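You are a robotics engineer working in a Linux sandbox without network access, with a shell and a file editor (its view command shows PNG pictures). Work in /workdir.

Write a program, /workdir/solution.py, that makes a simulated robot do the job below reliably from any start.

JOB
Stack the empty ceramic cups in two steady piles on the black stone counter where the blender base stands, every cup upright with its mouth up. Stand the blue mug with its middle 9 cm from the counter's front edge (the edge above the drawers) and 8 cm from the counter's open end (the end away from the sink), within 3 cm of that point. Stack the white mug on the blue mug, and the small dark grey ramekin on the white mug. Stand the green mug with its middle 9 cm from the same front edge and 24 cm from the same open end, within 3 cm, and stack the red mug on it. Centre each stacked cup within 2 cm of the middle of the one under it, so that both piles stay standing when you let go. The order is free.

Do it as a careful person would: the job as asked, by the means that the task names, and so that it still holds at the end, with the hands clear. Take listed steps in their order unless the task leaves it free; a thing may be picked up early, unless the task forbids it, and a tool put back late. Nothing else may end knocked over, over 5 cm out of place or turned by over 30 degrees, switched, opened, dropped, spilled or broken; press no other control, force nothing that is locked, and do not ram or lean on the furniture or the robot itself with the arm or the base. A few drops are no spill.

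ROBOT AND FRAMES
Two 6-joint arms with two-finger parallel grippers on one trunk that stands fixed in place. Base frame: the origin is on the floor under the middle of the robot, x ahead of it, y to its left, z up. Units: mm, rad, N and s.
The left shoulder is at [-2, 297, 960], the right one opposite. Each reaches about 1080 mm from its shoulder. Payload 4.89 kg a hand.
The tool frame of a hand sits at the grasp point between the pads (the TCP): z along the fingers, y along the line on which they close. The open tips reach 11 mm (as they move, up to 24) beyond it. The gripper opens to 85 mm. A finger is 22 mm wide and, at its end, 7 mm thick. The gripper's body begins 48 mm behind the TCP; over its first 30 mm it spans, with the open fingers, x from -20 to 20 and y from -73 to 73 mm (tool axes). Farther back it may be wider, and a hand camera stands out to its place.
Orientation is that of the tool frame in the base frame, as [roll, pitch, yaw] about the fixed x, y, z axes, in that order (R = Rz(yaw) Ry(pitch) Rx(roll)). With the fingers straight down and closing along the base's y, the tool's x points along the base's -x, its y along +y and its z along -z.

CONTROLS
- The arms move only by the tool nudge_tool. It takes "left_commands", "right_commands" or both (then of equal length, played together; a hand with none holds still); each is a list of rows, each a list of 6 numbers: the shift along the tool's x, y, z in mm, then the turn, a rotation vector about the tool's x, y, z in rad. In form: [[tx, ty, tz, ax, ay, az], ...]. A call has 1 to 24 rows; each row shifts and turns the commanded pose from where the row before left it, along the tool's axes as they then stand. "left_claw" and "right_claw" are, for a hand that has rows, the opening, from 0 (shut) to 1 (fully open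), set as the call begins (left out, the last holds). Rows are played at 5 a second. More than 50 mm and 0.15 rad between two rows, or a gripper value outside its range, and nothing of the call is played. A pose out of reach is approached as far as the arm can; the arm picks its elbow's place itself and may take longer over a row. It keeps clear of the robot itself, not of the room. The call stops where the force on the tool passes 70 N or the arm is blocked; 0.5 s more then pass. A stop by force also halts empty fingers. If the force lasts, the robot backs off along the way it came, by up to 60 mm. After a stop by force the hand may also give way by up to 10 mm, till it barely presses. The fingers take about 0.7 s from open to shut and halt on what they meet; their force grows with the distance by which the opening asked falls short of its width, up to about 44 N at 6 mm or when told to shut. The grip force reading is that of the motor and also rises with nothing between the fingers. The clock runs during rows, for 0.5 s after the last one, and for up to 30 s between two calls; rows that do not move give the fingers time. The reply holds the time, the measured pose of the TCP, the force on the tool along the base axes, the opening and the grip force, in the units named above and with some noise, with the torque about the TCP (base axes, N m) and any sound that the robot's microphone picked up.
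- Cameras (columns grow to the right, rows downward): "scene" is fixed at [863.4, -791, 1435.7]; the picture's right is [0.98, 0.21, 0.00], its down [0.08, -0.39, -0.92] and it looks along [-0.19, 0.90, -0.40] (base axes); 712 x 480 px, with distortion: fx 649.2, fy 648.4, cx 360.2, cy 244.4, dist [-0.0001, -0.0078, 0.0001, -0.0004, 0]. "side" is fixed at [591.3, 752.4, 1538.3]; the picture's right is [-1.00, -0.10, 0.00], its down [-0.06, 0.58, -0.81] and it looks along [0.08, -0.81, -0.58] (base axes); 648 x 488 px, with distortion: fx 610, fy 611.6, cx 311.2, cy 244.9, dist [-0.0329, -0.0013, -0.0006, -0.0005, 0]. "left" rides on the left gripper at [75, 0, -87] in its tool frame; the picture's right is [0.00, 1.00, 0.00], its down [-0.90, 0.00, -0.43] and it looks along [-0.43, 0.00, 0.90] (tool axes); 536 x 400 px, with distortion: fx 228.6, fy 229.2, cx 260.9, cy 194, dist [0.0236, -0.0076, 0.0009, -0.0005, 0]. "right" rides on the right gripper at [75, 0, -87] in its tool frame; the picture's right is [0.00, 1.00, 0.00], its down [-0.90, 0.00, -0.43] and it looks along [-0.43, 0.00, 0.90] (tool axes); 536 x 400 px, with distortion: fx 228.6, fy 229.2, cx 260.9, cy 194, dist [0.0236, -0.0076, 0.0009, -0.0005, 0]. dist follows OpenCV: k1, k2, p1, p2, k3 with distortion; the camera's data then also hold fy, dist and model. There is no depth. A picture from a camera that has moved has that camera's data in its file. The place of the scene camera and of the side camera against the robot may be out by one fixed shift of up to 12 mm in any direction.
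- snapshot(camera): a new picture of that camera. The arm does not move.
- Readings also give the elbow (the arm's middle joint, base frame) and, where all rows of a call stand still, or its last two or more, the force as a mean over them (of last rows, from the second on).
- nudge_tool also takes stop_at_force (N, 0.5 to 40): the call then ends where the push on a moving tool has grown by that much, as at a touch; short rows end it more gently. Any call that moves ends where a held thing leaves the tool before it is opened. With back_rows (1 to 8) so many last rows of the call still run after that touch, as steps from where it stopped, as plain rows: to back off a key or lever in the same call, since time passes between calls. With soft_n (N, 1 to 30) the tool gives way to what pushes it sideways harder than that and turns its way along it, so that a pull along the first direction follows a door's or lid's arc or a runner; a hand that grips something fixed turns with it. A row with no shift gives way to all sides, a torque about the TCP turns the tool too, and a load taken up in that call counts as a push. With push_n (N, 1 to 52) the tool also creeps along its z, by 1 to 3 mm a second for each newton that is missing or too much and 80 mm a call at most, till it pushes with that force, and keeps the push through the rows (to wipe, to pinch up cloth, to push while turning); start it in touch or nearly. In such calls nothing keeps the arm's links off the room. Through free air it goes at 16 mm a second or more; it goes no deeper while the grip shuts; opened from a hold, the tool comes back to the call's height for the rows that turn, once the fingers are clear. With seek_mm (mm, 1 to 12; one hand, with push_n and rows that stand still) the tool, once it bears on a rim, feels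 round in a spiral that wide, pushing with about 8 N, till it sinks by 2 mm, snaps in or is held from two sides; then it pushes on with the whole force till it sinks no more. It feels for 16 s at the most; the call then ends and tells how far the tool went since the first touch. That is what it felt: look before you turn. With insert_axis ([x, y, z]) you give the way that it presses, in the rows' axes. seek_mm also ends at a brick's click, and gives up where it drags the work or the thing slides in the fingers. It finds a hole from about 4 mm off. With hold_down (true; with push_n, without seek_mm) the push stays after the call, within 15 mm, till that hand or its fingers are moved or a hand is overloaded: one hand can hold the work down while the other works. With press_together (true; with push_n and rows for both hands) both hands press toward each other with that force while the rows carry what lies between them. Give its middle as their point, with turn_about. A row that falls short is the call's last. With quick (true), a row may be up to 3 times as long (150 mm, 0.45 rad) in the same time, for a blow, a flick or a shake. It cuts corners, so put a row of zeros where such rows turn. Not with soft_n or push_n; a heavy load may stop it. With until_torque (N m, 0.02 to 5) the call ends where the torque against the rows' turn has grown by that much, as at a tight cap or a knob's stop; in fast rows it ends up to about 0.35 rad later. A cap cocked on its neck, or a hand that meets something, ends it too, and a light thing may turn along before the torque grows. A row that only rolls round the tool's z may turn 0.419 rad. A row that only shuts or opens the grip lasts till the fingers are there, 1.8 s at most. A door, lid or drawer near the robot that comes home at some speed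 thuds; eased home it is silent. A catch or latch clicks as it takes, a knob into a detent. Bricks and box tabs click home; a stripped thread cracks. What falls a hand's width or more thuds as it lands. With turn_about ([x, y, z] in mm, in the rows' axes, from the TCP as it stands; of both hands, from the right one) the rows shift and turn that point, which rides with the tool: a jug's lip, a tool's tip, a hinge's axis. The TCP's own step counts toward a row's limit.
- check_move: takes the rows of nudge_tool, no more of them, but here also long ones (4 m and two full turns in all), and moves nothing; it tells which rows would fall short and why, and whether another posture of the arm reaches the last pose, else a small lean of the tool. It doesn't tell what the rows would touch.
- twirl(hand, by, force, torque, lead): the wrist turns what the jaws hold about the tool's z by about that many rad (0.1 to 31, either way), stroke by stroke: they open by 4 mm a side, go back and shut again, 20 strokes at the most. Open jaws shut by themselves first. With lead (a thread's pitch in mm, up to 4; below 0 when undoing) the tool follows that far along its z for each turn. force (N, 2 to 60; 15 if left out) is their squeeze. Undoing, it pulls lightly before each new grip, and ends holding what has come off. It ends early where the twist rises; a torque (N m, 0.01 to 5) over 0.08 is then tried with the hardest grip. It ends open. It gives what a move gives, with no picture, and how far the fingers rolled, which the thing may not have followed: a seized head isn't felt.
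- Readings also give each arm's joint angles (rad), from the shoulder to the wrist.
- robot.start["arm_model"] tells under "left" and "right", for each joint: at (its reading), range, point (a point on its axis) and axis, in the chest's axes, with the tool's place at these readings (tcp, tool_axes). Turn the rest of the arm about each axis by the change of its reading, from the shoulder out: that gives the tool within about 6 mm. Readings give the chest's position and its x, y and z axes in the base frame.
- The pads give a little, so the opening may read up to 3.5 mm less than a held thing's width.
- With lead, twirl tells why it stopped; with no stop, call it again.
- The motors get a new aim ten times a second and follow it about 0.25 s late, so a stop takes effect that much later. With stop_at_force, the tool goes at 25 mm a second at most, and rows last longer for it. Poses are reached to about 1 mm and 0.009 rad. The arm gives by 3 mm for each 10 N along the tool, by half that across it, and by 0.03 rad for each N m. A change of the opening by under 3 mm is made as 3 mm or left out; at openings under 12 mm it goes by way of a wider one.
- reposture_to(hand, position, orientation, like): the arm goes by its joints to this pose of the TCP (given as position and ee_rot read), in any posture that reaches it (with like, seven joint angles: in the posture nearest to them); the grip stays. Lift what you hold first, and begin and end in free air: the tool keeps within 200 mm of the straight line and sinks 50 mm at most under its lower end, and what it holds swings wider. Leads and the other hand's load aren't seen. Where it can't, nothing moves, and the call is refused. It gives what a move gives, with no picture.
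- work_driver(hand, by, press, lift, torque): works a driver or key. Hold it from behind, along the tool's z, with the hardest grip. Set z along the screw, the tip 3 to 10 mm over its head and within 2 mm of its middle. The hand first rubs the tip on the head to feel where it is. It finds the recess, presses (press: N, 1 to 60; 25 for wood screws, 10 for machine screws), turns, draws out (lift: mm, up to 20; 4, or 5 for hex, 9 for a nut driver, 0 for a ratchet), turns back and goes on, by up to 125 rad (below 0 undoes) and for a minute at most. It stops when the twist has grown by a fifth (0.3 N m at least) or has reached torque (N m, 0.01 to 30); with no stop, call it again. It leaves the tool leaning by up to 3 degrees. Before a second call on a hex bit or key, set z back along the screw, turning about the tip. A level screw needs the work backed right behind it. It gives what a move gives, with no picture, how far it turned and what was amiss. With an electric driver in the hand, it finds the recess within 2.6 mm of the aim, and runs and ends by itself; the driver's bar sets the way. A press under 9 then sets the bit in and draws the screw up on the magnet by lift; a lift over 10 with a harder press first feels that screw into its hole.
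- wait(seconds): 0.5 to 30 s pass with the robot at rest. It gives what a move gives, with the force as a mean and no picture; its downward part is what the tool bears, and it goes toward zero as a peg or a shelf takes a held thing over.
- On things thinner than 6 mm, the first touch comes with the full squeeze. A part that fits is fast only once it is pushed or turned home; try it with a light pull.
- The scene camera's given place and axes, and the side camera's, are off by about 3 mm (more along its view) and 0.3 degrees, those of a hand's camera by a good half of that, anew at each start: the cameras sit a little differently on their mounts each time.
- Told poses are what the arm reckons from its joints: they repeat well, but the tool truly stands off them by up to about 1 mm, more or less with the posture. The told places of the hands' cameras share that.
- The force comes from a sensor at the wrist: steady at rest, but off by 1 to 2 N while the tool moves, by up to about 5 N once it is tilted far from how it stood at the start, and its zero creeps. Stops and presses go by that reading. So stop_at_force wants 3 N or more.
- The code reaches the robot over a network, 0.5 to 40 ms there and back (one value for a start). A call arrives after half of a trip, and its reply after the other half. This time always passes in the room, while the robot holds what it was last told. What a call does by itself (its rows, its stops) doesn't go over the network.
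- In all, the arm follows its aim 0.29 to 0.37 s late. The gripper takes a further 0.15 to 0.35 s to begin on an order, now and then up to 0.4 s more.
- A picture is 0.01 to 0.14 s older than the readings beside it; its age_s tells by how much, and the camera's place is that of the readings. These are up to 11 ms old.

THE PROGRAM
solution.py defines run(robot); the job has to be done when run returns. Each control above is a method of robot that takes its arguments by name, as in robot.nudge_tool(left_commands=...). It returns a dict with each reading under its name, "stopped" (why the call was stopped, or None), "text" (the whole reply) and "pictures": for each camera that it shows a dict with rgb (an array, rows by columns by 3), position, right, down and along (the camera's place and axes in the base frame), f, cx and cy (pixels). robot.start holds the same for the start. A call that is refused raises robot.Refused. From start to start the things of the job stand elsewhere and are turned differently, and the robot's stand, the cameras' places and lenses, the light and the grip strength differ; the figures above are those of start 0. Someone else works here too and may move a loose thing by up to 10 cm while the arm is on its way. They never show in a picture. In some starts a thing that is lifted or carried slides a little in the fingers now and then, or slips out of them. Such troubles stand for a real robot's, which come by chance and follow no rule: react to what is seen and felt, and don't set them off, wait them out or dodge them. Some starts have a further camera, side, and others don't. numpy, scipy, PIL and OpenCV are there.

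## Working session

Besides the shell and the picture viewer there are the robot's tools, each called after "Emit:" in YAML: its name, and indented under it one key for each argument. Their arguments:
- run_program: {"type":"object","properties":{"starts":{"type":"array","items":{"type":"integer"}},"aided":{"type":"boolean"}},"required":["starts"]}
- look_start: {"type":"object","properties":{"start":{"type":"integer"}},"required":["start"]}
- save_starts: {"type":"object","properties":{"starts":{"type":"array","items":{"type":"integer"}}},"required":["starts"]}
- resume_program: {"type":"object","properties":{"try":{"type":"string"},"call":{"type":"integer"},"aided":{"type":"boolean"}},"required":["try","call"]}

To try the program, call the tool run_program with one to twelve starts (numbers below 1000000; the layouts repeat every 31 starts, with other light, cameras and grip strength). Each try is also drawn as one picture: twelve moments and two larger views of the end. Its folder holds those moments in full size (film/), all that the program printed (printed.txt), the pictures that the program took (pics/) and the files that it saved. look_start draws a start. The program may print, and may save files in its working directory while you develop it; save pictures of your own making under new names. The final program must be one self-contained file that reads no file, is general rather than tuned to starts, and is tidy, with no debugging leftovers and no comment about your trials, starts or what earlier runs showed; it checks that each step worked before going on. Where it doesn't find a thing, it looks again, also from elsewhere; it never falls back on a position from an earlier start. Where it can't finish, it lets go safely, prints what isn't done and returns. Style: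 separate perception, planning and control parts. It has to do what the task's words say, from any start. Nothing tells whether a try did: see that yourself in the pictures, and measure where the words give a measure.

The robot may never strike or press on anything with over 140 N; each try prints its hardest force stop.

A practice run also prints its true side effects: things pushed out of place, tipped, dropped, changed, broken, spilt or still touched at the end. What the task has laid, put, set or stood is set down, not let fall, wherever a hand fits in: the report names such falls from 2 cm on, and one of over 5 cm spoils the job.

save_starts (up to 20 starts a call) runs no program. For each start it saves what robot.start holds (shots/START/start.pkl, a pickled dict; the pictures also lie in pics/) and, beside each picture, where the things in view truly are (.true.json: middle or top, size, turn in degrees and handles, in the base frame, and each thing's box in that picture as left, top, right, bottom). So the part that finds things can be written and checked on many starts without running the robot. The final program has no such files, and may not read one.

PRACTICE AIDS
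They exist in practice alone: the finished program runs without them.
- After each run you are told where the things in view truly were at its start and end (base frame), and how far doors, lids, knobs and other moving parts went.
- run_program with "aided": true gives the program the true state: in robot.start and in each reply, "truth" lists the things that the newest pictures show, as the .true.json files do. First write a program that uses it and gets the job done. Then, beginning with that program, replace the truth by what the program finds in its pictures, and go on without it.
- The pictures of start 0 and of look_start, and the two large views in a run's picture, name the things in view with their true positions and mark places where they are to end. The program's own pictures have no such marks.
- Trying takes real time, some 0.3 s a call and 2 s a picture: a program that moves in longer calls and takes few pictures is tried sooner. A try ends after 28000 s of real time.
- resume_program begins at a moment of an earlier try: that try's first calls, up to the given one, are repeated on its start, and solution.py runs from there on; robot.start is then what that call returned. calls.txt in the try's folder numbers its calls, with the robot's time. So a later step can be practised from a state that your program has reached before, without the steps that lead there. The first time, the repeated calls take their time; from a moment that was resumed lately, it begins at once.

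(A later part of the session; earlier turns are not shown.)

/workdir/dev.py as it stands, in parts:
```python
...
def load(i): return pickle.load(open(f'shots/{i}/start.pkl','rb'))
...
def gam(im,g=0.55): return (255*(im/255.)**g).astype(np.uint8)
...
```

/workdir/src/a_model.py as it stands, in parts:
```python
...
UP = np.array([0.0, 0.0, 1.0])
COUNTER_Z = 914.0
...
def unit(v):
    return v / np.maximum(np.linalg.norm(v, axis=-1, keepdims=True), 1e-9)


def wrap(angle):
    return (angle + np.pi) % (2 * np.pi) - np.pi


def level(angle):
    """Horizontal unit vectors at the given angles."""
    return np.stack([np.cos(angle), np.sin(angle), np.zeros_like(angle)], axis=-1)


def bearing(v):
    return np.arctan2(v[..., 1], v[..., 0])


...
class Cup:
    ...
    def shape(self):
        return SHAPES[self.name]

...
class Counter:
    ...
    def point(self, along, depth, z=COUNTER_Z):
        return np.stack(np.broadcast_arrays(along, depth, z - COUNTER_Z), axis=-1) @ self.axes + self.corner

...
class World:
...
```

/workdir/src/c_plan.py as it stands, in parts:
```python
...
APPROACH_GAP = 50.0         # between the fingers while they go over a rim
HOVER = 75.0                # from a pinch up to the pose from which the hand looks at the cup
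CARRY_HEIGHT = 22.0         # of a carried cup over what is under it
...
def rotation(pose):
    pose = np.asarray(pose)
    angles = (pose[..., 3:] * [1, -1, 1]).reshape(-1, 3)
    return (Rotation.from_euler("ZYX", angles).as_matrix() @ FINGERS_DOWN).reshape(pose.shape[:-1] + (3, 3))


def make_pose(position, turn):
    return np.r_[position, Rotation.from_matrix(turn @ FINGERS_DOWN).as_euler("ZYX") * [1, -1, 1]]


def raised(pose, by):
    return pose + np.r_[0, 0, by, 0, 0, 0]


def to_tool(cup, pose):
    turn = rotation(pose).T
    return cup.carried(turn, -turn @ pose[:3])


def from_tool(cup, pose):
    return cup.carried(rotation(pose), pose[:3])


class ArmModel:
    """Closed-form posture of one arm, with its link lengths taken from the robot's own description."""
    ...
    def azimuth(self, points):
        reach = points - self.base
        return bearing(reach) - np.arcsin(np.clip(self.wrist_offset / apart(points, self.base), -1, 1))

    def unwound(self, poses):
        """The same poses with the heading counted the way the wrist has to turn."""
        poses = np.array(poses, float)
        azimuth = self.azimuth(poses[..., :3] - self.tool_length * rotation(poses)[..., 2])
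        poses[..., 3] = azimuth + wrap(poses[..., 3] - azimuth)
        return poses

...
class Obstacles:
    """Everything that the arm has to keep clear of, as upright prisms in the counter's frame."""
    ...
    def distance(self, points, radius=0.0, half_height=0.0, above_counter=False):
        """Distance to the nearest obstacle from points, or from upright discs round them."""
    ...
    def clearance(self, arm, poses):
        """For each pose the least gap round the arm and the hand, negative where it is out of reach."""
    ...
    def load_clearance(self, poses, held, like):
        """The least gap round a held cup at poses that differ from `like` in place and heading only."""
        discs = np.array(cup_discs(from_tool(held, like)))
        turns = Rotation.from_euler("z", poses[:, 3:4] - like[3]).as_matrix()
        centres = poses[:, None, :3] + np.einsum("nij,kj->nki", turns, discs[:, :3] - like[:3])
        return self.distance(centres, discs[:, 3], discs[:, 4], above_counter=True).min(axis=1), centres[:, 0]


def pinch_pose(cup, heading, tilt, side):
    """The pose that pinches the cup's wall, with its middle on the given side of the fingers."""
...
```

```bash
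cd /workdir; cat >> src/c_plan.py <<'E'
def crowding(gap, wanted=40.0):
    """A cost that grows as a gap falls short of the one wanted."""
    return np.maximum(0, 1 - gap / wanted) ** 2


def handle_cost(handle, wanted):
    """Handles in a pile should point about the same way."""
    if handle is None or wanted is None:
        return 0.0
    return 1.5 * np.maximum(0, np.abs(wrap(handle - wanted)) - 0.4) ** 2


def column_clearance(obstacles, arm, poses, top):
    """The least gap on the way straight up from each pose."""
    gaps = [obstacles.clearance(arm, raised(poses, by)) for by in np.linspace(0, top, 3)]
    return np.min(gaps, axis=0)


def plan_pinches(world, arms, name, target, wanted_handle):
    """Ways to pinch a cup from which it can be set down at the target: (cost, side of the arm, pose), best first."""
    cup = world.cups[name]
    at_pick, at_place = Obstacles(world, open_cup=name), Obstacles(world, without=[name])
    placed = replace(cup, foot=target, axis=UP)
    headings = np.radians(np.arange(0, 360, 10))
    handle = None if cup.handle is None else bearing(cup.handle)
    found = []
    for side, arm in arms.items():
        for tilt in np.radians([10, 20, 28, 35, 42]):
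            for flank in (-1, 1):
                picks = arm.unwound([pinch_pose(cup, h, tilt, flank) for h in headings])
                places = arm.unwound([pinch_pose(placed, h, tilt, flank) for h in headings])
                pick_gap = column_clearance(at_pick, arm, picks, HOVER)
                place_gap = column_clearance(at_place, arm, places, HOVER)
                turn = places[None, :, 3] - picks[:, None, 3]
                onward = 0.15 * np.abs(turn) + np.where(place_gap > LEAST_GAP, 3 * crowding(place_gap), np.inf)
                if handle is not None:
                    tip = placed.rim - 29 * UP + (cup.shape.handle_reach - 10) * level(handle + turn)
                    handle_gap = at_place.distance(tip, 11, 25, above_counter=True)
                    onward += np.where(handle_gap > LEAST_GAP, 3 * crowding(handle_gap), np.inf)
                    onward += handle_cost(handle + turn, wanted_handle)
                twist = np.abs(picks[:, 3] - arm.azimuth(picks[:, :3]))
                cost = onward.min(axis=1) + 6 * crowding(pick_gap) + 3 * tilt ** 2 + 0.15 * twist
                found += [(c, side, pose) for c, pose, gap in zip(cost, picks, pick_gap)
                          if gap > LEAST_GAP and np.isfinite(c)]
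    return sorted(found, key=lambda way: way[0])


def upright_pose(pose, held, foot, turn=0.0):
    """The pose, turned from the given one about the vertical, that holds the cup upright with its foot at a point."""
    axis = from_tool(held, pose).axis
    righting = Rotation.from_rotvec(unit(np.cross(axis, UP)) * np.arccos(np.clip(axis[2], -1, 1)))
    tool = (Rotation.from_euler("z", turn) * righting).as_matrix() @ rotation(pose)
    return make_pose(foot - tool @ held.foot, tool)


def plan_set_down(world, arm, pose, held, target, wanted_handle):
    """The pose in which the held cup stands on the target, or None."""
    obstacles = Obstacles(world, without=[held.name])
    poses = arm.unwound([upright_pose(pose, held, target, turn) for turn in np.radians(np.arange(0, 360, 5))])
    load_gap, _ = obstacles.load_clearance(raised(poses, CARRY_HEIGHT), held, poses[0])
    gap = np.minimum(column_clearance(obstacles, arm, poses, HOVER), load_gap)
    cost = 0.15 * np.abs(poses[:, 3] - pose[3]) + 4 * crowding(gap)
    if held.handle is not None:
        cost += handle_cost(bearing(rotation(poses) @ held.handle), wanted_handle)
    cost[gap < LEAST_GAP] = np.inf
    return poses[np.argmin(cost)] if np.isfinite(cost.min()) else None


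def travel(poses):
    """Lengths of the steps between poses, with turns counted as the way that the wrist makes."""
    steps = np.diff(poses, axis=0)
    return np.hypot(np.linalg.norm(steps[:, :3], axis=1), 200 * np.linalg.norm(steps[:, 3:], axis=1))


def resample(poses, at):
    marks = np.r_[0, np.cumsum(travel(poses) + 1e-9)]
    return np.stack([np.interp(at * marks[-1], marks, column) for column in poses.T], axis=1)


class PathPlanner:
    """Cheapest way between two poses: short, clear of things, and with a load low and over the counter."""

    STEP = 30.0

    def __init__(self, obstacles, arm, start, goal, held=None):
        self.obstacles, self.arm, self.start, self.goal, self.held = obstacles, arm, start, goal, held
        gaps, _ = self.gaps(np.array([start, goal]))
        self.least = min(LEAST_GAP, gaps.min() - 2)

    def gaps(self, poses):
        gap = self.obstacles.clearance(self.arm, poses)
        if self.held is None:
            return gap, 0.0
        load_gap, middle = self.obstacles.load_clearance(poses, self.held, self.goal)
        local = self.obstacles.counter.local(middle)
        height = local[:, 2] - COUNTER_Z - self.held.shape.height / 2
        over_edge = crowding(local[:, :2].min(axis=1), 70.0)
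        return np.minimum(gap, load_gap), np.maximum(0, height - CARRY_HEIGHT) / 30 + 20 * over_edge

    def price(self, poses):
        gap, risk = self.gaps(poses)
        return np.where(gap >= self.least, 1 + 25 * crowding(gap) + risk, np.inf)

    def line_cost(self, a, b):
        ends = np.array([a, b])
        length = travel(ends)[0]
        return self.price(resample(ends, np.linspace(0, 1, int(length / 8) + 2))).mean() * (length + 1e-6)

    def search(self):
        """Dijkstra on a lattice of places, over which the orientation blends from the start's to the goal's."""
        ends = np.array([self.start, self.goal])
        low, high = ends[:, :3].min(axis=0) - [180, 180, 0], ends[:, :3].max(axis=0) + [181, 181, 181]
        places = np.stack(np.meshgrid(*map(np.arange, low, high, [self.STEP] * 3), indexing="ij"), axis=-1)
        index = np.arange(places[..., 0].size).reshape(places.shape[:3])
        places = places.reshape(-1, 3)
        from_start, from_goal = np.linalg.norm(places - ends[:, None, :3], axis=2)
        share = (from_start / (from_start + from_goal + 1e-9))[:, None]
        poses = np.vstack([np.c_[places, (1 - share) * self.start[3:] + share * self.goal[3:]], ends])
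        first, last = len(places), len(places) + 1
        pairs = [np.c_[np.full(12, end), np.argsort(distance)[:12]] for end, distance in ((first, from_start), (last, from_goal))]
        padded = np.pad(index, 1, constant_values=-1)
        for offset in list(np.ndindex(3, 3, 3))[:13]:
            neighbour = padded[tuple(slice(o, o + n) for o, n in zip(offset, index.shape))]
            pairs.append(np.c_[index[neighbour >= 0], neighbour[neighbour >= 0]])
        a, b = np.vstack(pairs).T
        price = self.price(poses)
        weight = (price[a] + price[b]) / 2 * (np.linalg.norm(poses[a, :3] - poses[b, :3], axis=1) + 1e-3)
        free = np.isfinite(weight)
        graph = sparse.coo_matrix((weight[free], (a[free], b[free])), shape=(len(poses),) * 2)
        cost, previous = dijkstra(graph.tocsr(), directed=False, indices=last, return_predecessors=True)
        if not np.isfinite(cost[first]):
            return None
        chain = [first]
        while chain[-1] != last:
            chain.append(previous[chain[-1]])
        return poses[chain]

    def plan(self):
        """The poses to go through, or None."""
        ends = np.array([self.start, self.goal])
        if self.line_cost(*ends) < 1.5 * travel(ends)[0] + 30:
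            return ends
        chain = self.search()
        if chain is None:
            return ends if np.isfinite(self.line_cost(*ends)) else None
        best = [(0.0, [0])]
        for j in range(1, len(chain)):
            options = [(cost + self.line_cost(chain[i], chain[j]) + 15, way + [j]) for i, (cost, way) in enumerate(best)]
            best.append(min(options))
        return chain[best[-1][1]] if np.isfinite(best[-1][0]) else None


E
sed -i 's/^CARRY_HEIGHT = 22.0 .*/&\nLEAST_GAP = 5.0             # to anything that is not to be touched/' src/c_plan.py
cat > src/d_control.py <<'E'
# ======================================================================================
# Control: moving and feeling with one hand
# ======================================================================================

FULL_OPENING = 85.0
MAX_ROWS = 24


class Hand:
    def __init__(self, robot, side):
        self.robot, self.side = robot, side
        self.arm = ArmModel(robot.start, side)
        self.reply = robot.start

    def reading(self, name):
        return np.array(self.reply[f"{self.side}_{name}"], float)

    @property
    def pose(self):
        turn = Rotation.from_euler("xyz", self.reading("ee_rot")).as_matrix()
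        return self.arm.unwound(make_pose(self.reading("position"), turn))

    def play(self, poses, gap=None, **options):
        """Go through the poses, one a row. Returns why the robot stopped early, or None."""
        poses = np.vstack([self.pose, poses])
        turns = rotation(poses)
        shifts = np.einsum("nji,nj->ni", turns[:-1], np.diff(poses[:, :3], axis=0))
        twists = Rotation.from_matrix(np.einsum("nji,njk->nik", turns[:-1], turns[1:])).as_rotvec()
        options[f"{self.side}_commands"] = np.c_[shifts, twists].tolist()
        if gap is not None:
            options[f"{self.side}_claw"] = gap / FULL_OPENING
        self.reply = self.robot.nudge_tool(**options)
        return self.reply["stopped"]

    def follow(self, path, step=28.0, gap=None, **options):
        """Follow a path smoothly, with at most `step` mm in a row. Returns why it stopped early, or None."""
        path = np.vstack([self.pose, path])
        rows = int(travel(path).sum() / step * 1.25) + 1
        ramp = np.minimum(np.minimum(np.arange(rows) + 1, rows - np.arange(rows)), max(1, rows / 6))
        poses = resample(path, np.cumsum(ramp) / ramp.sum())
        for part in np.array_split(poses, (rows - 1) // MAX_ROWS + 1):
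            stopped = self.play(part, gap, **options)
            if stopped:
                return stopped
        return None

    def set_gap(self, gap):
        """Open or shut the fingers and give them time. Returns the opening that they reach."""
        self.play([self.pose] * 4, gap)
        return float(self.reading("opening"))


E
cat > src/x_test1.py <<'E'
import pickle,time
def axis_of(t):
    a=np.radians(t['yaw']); c=np.array(t['centre'][:2],float)
    if t['name']!='mug': return c
    return c+np.array([[np.cos(a),-np.sin(a)],[np.sin(a),np.cos(a)]])@[-1.6,14.7]
def world_of(T):
    c=[t for t in T if t['name']=='left counter'][0]['top']
    W=World(Counter(np.array([c[0]-367.4,c[1]-42.6,914]),unit(np.array([1.,-1,0])))); W.blender=W.counter.point(119.6,289.4)
    mugs=[t for t in T if t['name']=='mug']
    for n,uv in dict(white=(407,120),blue=(332,276),red=(347,445),green=(501,366)).items():
        t=min(mugs,key=lambda t:np.linalg.norm(W.counter.local(np.array(t['centre'],float))[:2]-uv))
        W.cups[n]=Cup(n,np.r_[axis_of(t),914],handle=level(np.radians(t['yaw']-60)))
    t=[t for t in T if t['name']=='ramekin'][0]; W.cups['ramekin']=Cup('ramekin',np.r_[axis_of(t),914])
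    return W
def run(robot):
    np.set_printoptions(precision=1,suppress=True,linewidth=200)
    W=world_of(robot.start['truth']); H={s:Hand(robot,s) for s in('left','right')}; arms={s:h.arm for s,h in H.items()}
    def snap(name,cam,h,near=None):
        r=robot.snapshot(camera=cam); pickle.dump((r['pictures'][cam],h.pose,r['truth']),open(name+'.pkl','wb'))
        if near is not None:
            t=[t for t in r['truth'] if t['name'] in('mug','ramekin')]
            if t:
                t=min(t,key=lambda t:np.linalg.norm(np.r_[axis_of(t),t['foot_top_z'][0]]-near)); print('   ',name,'true-exp',np.r_[axis_of(t),t['foot_top_z'][0]]-near,'tilt',t['tilt'],t['foot_top_z'])
    def go(h,goal,held=None,**k):
        t=time.time();p=PathPlanner(Obstacles(W,without=[held.name] if held else []),h.arm,h.pose,goal,held).plan(); t=time.time()-t
        s=h.follow(p[1:],**k); print('  go',len(p),round(t,1),s,h.pose[:3]-goal[:3],h.reading('force'),h.reading('opening'))
    park={s:np.r_[330,sg*430,1230,0,0,0] for s,sg in(('left',1),('right',-1))}
    cur=None
    for s in H: go(H[s],park[s])
    for n,below,uv in [('blue',None,(80,90)),('white','blue',0),('green',None,(240,90)),('red','green',0),('ramekin','white',0)]:
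        tgt=W.counter.point(*uv) if below is None else W.cups[below].rim
        want=bearing(W.cups[below or {'blue':'white','green':'red'}[n]].handle)
        c,side,pick=plan_pinches(W,arms,n,tgt,want)[0]; print(n,side,c,np.degrees(pick[3:]))
        if cur and cur!=side: go(H[cur],park[cur])
        cur=side;h=H[side]
        go(h,raised(pick,HOVER),gap=APPROACH_GAP); snap(n+'_hover',side,h,W.cups[n].foot)
        print(h.follow([pick],step=8),h.pose[:3]-pick[:3],h.reading('force'))
        print(' open',h.set_gap(0),h.reading('force'),h.reading('torque'),h.reading('grasp_force'),h.pose[:3]-pick[:3]); snap(n+'_shut',side,h,W.cups[n].foot)
        held=to_tool(W.cups[n],pick)
        print(h.follow([raised(pick,CARRY_HEIGHT)],step=8),h.reading('force'),h.reading('torque'),h.reading('opening')); snap(n+'_lift',side,h,from_tool(held,h.pose).foot)
        place=plan_set_down(W,h.arm,h.pose,held,tgt,want); print(np.degrees(place[3:]))
        go(h,raised(place,CARRY_HEIGHT),held,step=20); snap(n+'_over',side,h,from_tool(held,h.pose).foot); snap(n+'_overs','scene',h)
        h.follow([raised(place,6)],step=6)
        print(h.follow([raised(place,-12)],step=1.2,stop_at_force=4),h.pose[:3]-place[:3],h.reading('force'),h.reading('torque')); snap(n+'_down',side,h,tgt)
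        h.set_gap(40); h.follow([raised(h.pose,HOVER)],step=12); snap(n+'_free',side,h,tgt)
        W.cups[n]=from_tool(held,place)
    go(h,park[cur]); snap('end','scene',h)
E
cat src/a_model.py src/c_plan.py src/d_control.py src/x_test1.py > solution.py
```

```text
(no output)
```

Emit:
run_program:
  starts: [0]
  aided: true

```text
start 0: the program ran to its end; ended at 160 s after 90 calls; force stops 0; side effects: none; picture: runs/003_start0/film.png
truly, at the start (base frame, mm): mug middle [784.0, -40.0, 960.0], turned -171.0 degrees; left counter top [721.0, 43.0, 914.0], turned -45.0 degrees; mug middle [726.0, -203.0, 960.0], turned 135.0 degrees; ramekin middle [739.0, 258.0, 932.0], turned -42.0 degrees; mug middle [967.0, -96.0, 960.0], turned 57.0 degrees; mug middle [914.0, 69.0, 960.0], turned 135.0 degrees; blender dial middle [566.0, 81.0, 977.0], turned to 0.0 degrees (shut 0.0, open 100.0); blender base middle [643.0, 120.0, 995.0], turned -63.0 degrees
truly, at the end (base frame, mm): mug middle [480.0, 22.0, 960.0], turned 156.0 degrees; left counter top [721.0, 43.0, 914.0], turned -45.0 degrees; mug middle [485.0, 20.0, 1049.0], turned 134.0 degrees; ramekin middle [476.0, 9.0, 1113.0], turned -40.0 degrees; mug middle [601.0, -98.0, 960.0], turned 107.0 degrees; mug middle [597.0, -91.0, 1048.0], turned 133.0 degrees
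truly, parts that move: blender dial turns from 0 (shut) to 100 (open) degrees: 0 at the start, 0 to 0 on the way, 0 at the end; corner chest top drawer slides from 0 (shut) to 420 (open) mm: 0 at the start, 0 to 0 on the way, 0 at the end; corner chest second drawer slides from 0 (shut) to 420 (open) mm: 0 at the start, 0 to 0 on the way, 0 at the end; faucet spout turns from -70 (shut) to 70 (open) degrees: -42 at the start, -42 to -42 on the way, -42 at the end; right gym ring turns from -40 (shut) to 40 (open) degrees: 0 at the start, 0 to 0 on the way, 0 at the end
4.0, 1006.0]
None [-1.  -0.6 -3.1] [ 0.1 -0.  -0. ] 8.8
    green_lift true-exp [ 0.8  0.8 -1. ] tilt 1 [935.0, 1029.0]
[90.2 28.  -0. ]
  go 2 0.0 None [ 0.1 -0.8  0.1] [-0.7  0.5 -2.5] 8.8
    green_over true-exp [-0.2  1.9 -0.9] tilt 1 [935.0, 1028.0]
stopped in row 10 (right hand): the force on the tool changed by as much as was asked; the commanded pose now lies on the row's line, as far along as the tool got [ 0.2  0.7 -0.1] [-0.8 -0.1 -2.4] [-0.  -0.  -0.1]
    green_down true-exp [0.5 1.8 0. ] tilt 0 [914.0, 1006.0]
    green_free true-exp [-0.5  1.8  0. ] tilt 0 [914.0, 1006.0]
red right 1.786777922832337 [20. 35.  0.]
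  go 2 0.0 None [-0.9  0.5 -0.7] [-0.9 -0.3 -0.7] 50.0
    red_hover true-exp [0. 0. 0.] tilt 0 [914.0, 1006.0]
None [0.5 0.  0.3] [-0.5 -0.2 -1.3]
 open 9.5 [-0.8  0.4 -0.5] [ 0.2 -0.   0. ] 43.6 [0.4 0.  0.5]
    red_shut true-exp [1.4 0.5 0. ] tilt 0 [914.0, 1006.0]
None [-0.2 -0.1 -4. ] [-0.1 -0.1 -0. ] 9.5
    red_lift true-exp [ 0.9  0.5 -1.8] tilt 1 [933.0, 1027.0]
[20. 35. -0.]
  go 5 0.3 None [-0.6 -0.6 -0.1] [-0.5 -0.5 -4.2] 9.5
    red_over true-exp [ 0.8 -0.1 -2. ] tilt 0 [1026.0, 1120.0]
stopped in row 10 (right hand): the force on the tool changed by as much as was asked; the commanded pose now lies on the row's line, as far along as the tool got [0.5 0.1 0.8] [-1.2 -0.5 -3.2] [-0.1 -0.2  0. ]
    red_down true-exp [ 2.2 -0.4 -1. ] tilt 1 [1005.0, 1099.0]
    red_free true-exp [  0.4   3.5 -12. ] tilt 7 [994.0, 1101.0]
ramekin left 3.3650473309810054 [-0. 20.  0.]
  go 2 0.0 None [-0.5  0.8  0.2] [ 0.3  0.5 -0.2] 40.0
  go 2 0.0 None [-0.1  0.7 -0.6] [-0.1 -0.5  0.7] 50.5
    ramekin_hover true-exp [0. 0. 0.] tilt 0 [914.0, 949.0]
None [-0.2 -0.  -0. ] [ 0.3 -0.2  0.6]
 open 7.2 [ 0.9 -1.4  3.8] [-0.3  0.1  0.1] 43.8 [ 0.2 -0.3  1.8]
    ramekin_shut true-exp [2. 0. 0.] tilt 1 [914.0, 951.0]
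None [ 0.7 -0.2 -1.2] [0.1 0.1 0. ] 7.2
    ramekin_lift true-exp [ 2.   1.4 -6.5] tilt 4 [927.0, 971.0]
[ 0.2 20.  -0. ]
  go 10 0.9 None [0.9 0.8 0.6] [ 1.1 -0.6 -1. ] 6.8
    ramekin_over true-exp [ 1.4  1.6 -6.4] tilt 4 [1114.0, 1157.0]
stopped in row 9 (left hand): the force on the tool changed by as much as was asked; the commanded pose now lies on the row's line, as far along as the tool got [-0.  -0.4  1.7] [ 0.7 -0.4  0.4] [0.  0.  0.1]
    ramekin_down true-exp [ 1.2  0.5 -3. ] tilt 3 [1095.0, 1136.0]
    ramekin_free true-exp [ 2.2  1.5 -4. ] tilt 2 [1094.0, 1132.0]
  go 2 0.0 None [ 0.5 -0.5 -1.3] [-0.1 -0.7 -0.1] 40.0
```

```bash
cd /workdir; head -42 runs/003_start0/printed.txt | cut -c1-60,200- | head -0; sed 's/stopped in row.*tool got/TOUCH/' runs/003_start0/printed.txt | head -34; python3 -c "
from dev import *
L=lambda n:cv2.resize(gam(pickle.load(open(f'runs/003_start0/{n}.pkl','rb'))[0]['rgb'][:,:,::-1],0.65),(536,400))
N=['white_hover','white_over','white_free','red_hover','red_over','red_free','ramekin_hover','ramekin_over','end']
ims=[L(n) for n in N]
cv2.imwrite('v/a.png',np.vstack([np.hstack(ims[r*3:r*3+3]) for r in range(3)]))
"
```

```text
  go 2 0.0 None [-0.2 -0.8  0.1] [ 0.1 -0.4 -0.1] 85.2
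  go 2 0.0 None [-1.   0.3  0.1] [-0.3  0.8 -0.2] 85.2
blue right 1.215458680263285 [100.  20.   0.]
  go 2 0.0 None [-0.6  1.   0.4] [-1.1 -0.3  0.3] 50.5
    blue_hover true-exp [0. 0. 0.] tilt 0 [914.0, 1006.0]
None [-0.2  0.1  0.3] [-0.4 -0.2  0.3]
 open 7.5 [-0.7 -1.  -0.5] [ 0.1 -0.   0.1] 43.7 [-0.3 -0.   0.3]
    blue_shut true-exp [-0.5  1.9  0. ] tilt 0 [914.0, 1006.0]
None [-0.5  0.1 -3.2] [-0.  -0.2 -0. ] 7.5
    blue_lift true-exp [-0.4  1.5 -1. ] tilt 1 [935.0, 1028.0]
[69.8 20.   0. ]
  go 3 0.2 None [0.3 0.3 0.8] [ 0.2 -0.8 -3.2] 7.5
    blue_over true-exp [ 0.8  1.3 -0.9] tilt 0 [936.0, 1029.0]
TOUCH [ 0.  -0.5  0.8] [-1.5 -0.8 -2.7] [ 0.1 -0.2 -0. ]
    blue_down true-exp [1.9 0.4 0. ] tilt 0 [914.0, 1007.0]
    blue_free true-exp [1.7 0.4 0. ] tilt 0 [914.0, 1006.0]
white right 1.0324039690291913 [50. 10.  0.]
  go 2 0.0 None [-0.3  0.2  1. ] [-1.1  0.3 -0.6] 50.0
    white_hover true-exp [0. 0. 0.] tilt 0 [914.0, 1006.0]
None [ 0.1  0.1 -0.1] [-0.5  0.  -0.4]
 open 6.8 [0.  0.6 0.4] [ 0.1  0.1 -0. ] 43.6 [0.1 0.1 0.1]
    white_shut true-exp [0.8 0.2 0. ] tilt 0 [914.0, 1006.0]
None [-0.6  0.7 -3.3] [-0.2 -0.1 -0. ] 6.5
    white_lift true-exp [ 1.2 -0.4 -1.5] tilt 1 [934.0, 1029.0]
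[50. 10. -0.]
  go 4 0.2 None [-1.1  0.1 -0.4] [-0.3  0.  -3.6] 6.5
    white_over true-exp [ 1.3  0.1 -0.8] tilt 0 [1027.0, 1120.0]
TOUCH [ 0.3  0.3 -2.2] [-0.8  0.1 -2. ] [-0.  -0.1  0. ]
    white_down true-exp [ 1.7  0.2 -4. ] tilt 1 [1002.0, 1097.0]
    white_free true-exp [ 1.5  1.3 -5. ] tilt 2 [1001.0, 1097.0]
green right 1.4727671754252594 [40. 28.  0.]
  go 2 0.0 None [ 0.   1.1 -2.3] [-1.   0.1 -1.1] 50.0
    green_hover true-exp [0. 0. 0.] tilt 0 [914.0, 1006.0]
None [-0.2  0.2 -0.4] [-0.6  0.3  0.4]
```

View /workdir/v/a.png

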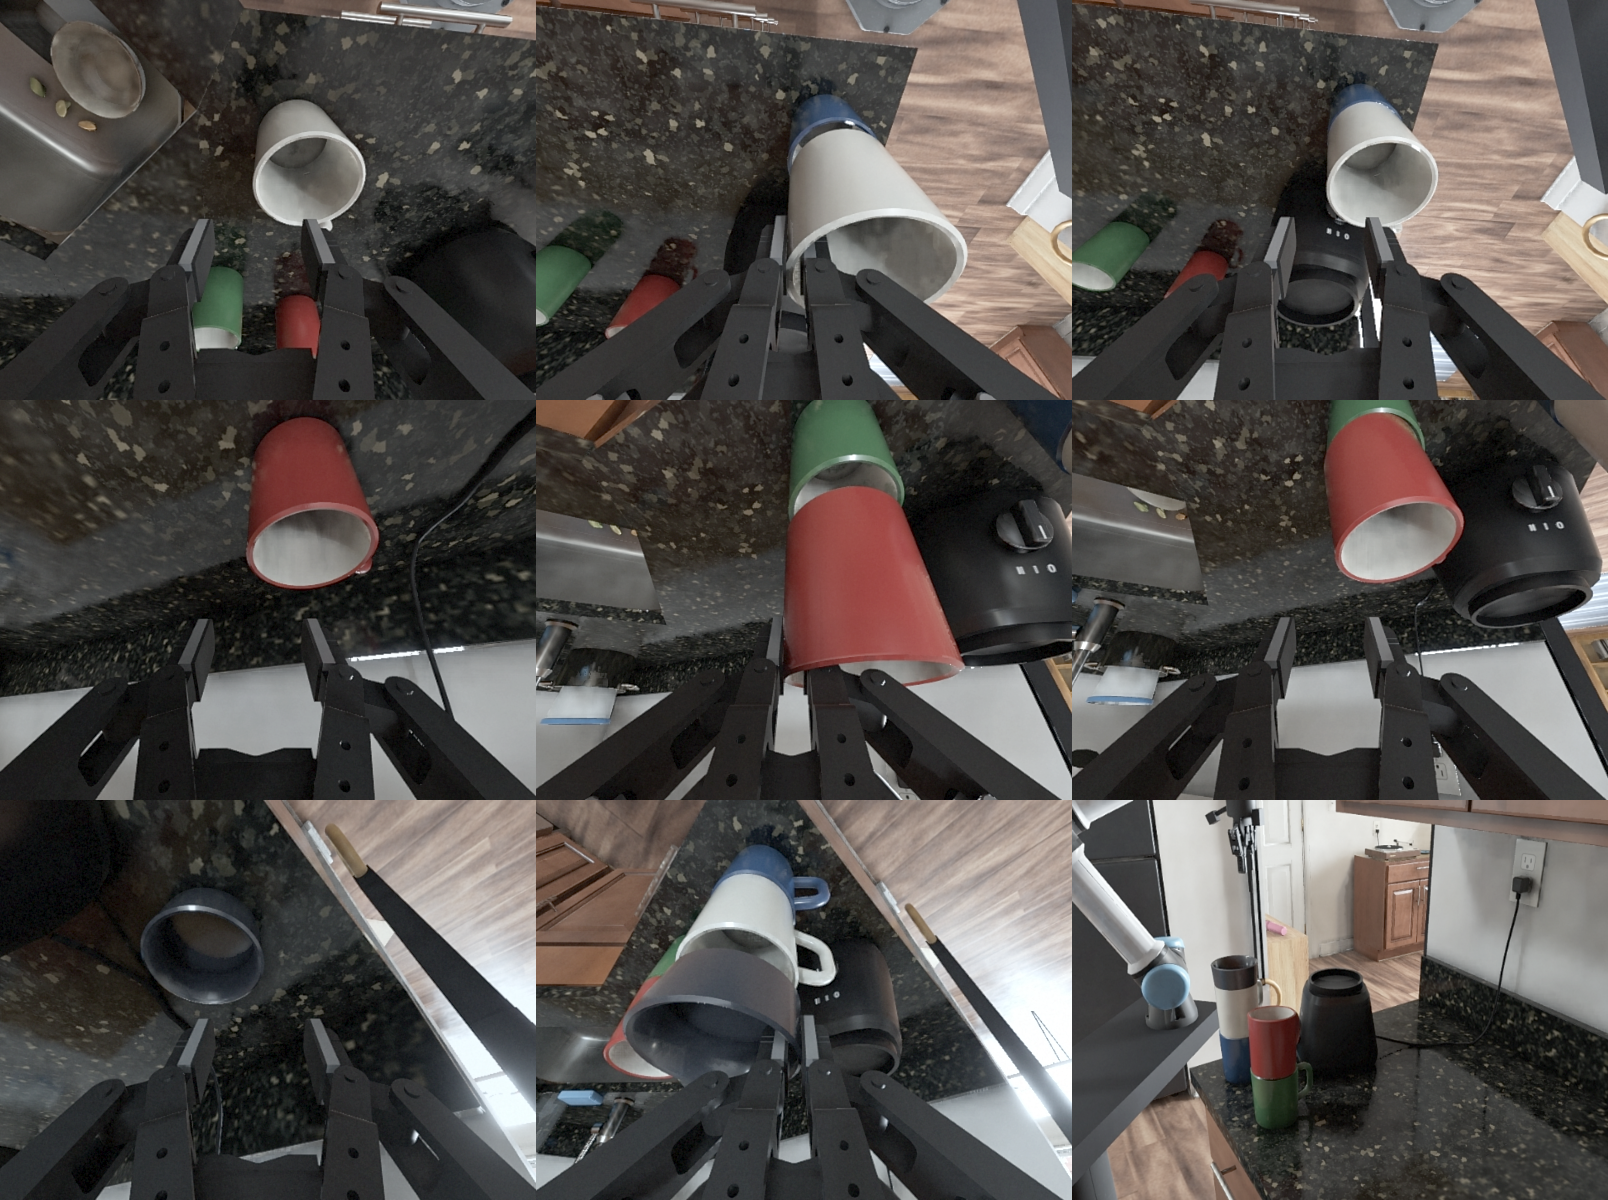

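```bash
cd /workdir; python3 - <<'E'
s=open('src/x_test1.py').read()
s=s.replace("""    for s in H: go(H[s],park[s])
""","""    P=lambda u,v,z,hd,t:np.r_[W.counter.point(u,v,z),np.radians([hd,t]),0]
    for s,sg in(('left',1),('right',-1)):
        H[s].follow([np.r_[340,sg*230,1260,-sg*0.3,0.15,0]],step=40)
    for s in H: snap('first_'+s,s,H[s])
    go(H['left'],park['left']); h=H['right']
    go(h,P(170,170,1200,45,0)); snap('edge','right',h)
    go(h,P(330,130,1220,30,15)); snap('survey1','right',h)
    go(h,park['right']); h=H['left']
    go(h,P(-10,370,1150,-15,20)); snap('survey2','left',h); go(h,park['left']); snap('scene0','scene',h)
""")
s=s.replace("print('  go',len(p),round(t,1),s,h.pose[:3]-goal[:3],h.reading('force'),h.reading('opening'))","s and print('  go',s,h.pose,h.reading('force'),h.reading('opening'),h.reply['text'][-200:])")
s=s.replace("print(h.follow([pick],step=8),h.pose[:3]-pick[:3],h.reading('force'))","""tt=min([t for t in snap.T if t['name'] in('mug','ramekin')],key=lambda t:np.linalg.norm(axis_of(t)-W.cups[n].foot[:2]))
        if np.linalg.norm(axis_of(tt)-W.cups[n].foot[:2])>4:
            print('MOVED',tt); W.cups[n]=Cup(n,np.r_[axis_of(tt),914],handle=level(np.radians(tt['yaw']-60)) if n!='ramekin' else None)
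            c,side,pick=plan_pinches(W,{side:h.arm},n,tgt,want)[0]; go(h,raised(pick,HOVER)); snap(n+'_hover',side,h,W.cups[n].foot)
        s=h.follow([pick],step=5,stop_at_force=8); s and print(s)""")
s=s.replace("pickle.dump((r['pictures'][cam],h.pose,r['truth']),","snap.T=r['truth']; pickle.dump((r['pictures'][cam],h.pose,r['truth'],float(h.reading('opening'))),")
s=s.replace("print(h.follow([raised(place,-12)],step=1.2,stop_at_force=4),","print((h.follow([raised(place,-12)],step=1.2,stop_at_force=4) or '')[:18],")
s=s.replace("; snap(n+'_overs','scene',h)","").replace("; snap(n+'_shut',side,h,W.cups[n].foot)","")
open('src/x_test1.py','w').write(s)
E
cat src/a_model.py src/c_plan.py src/d_control.py src/x_test1.py > solution.py
```

```text
(no output)
```

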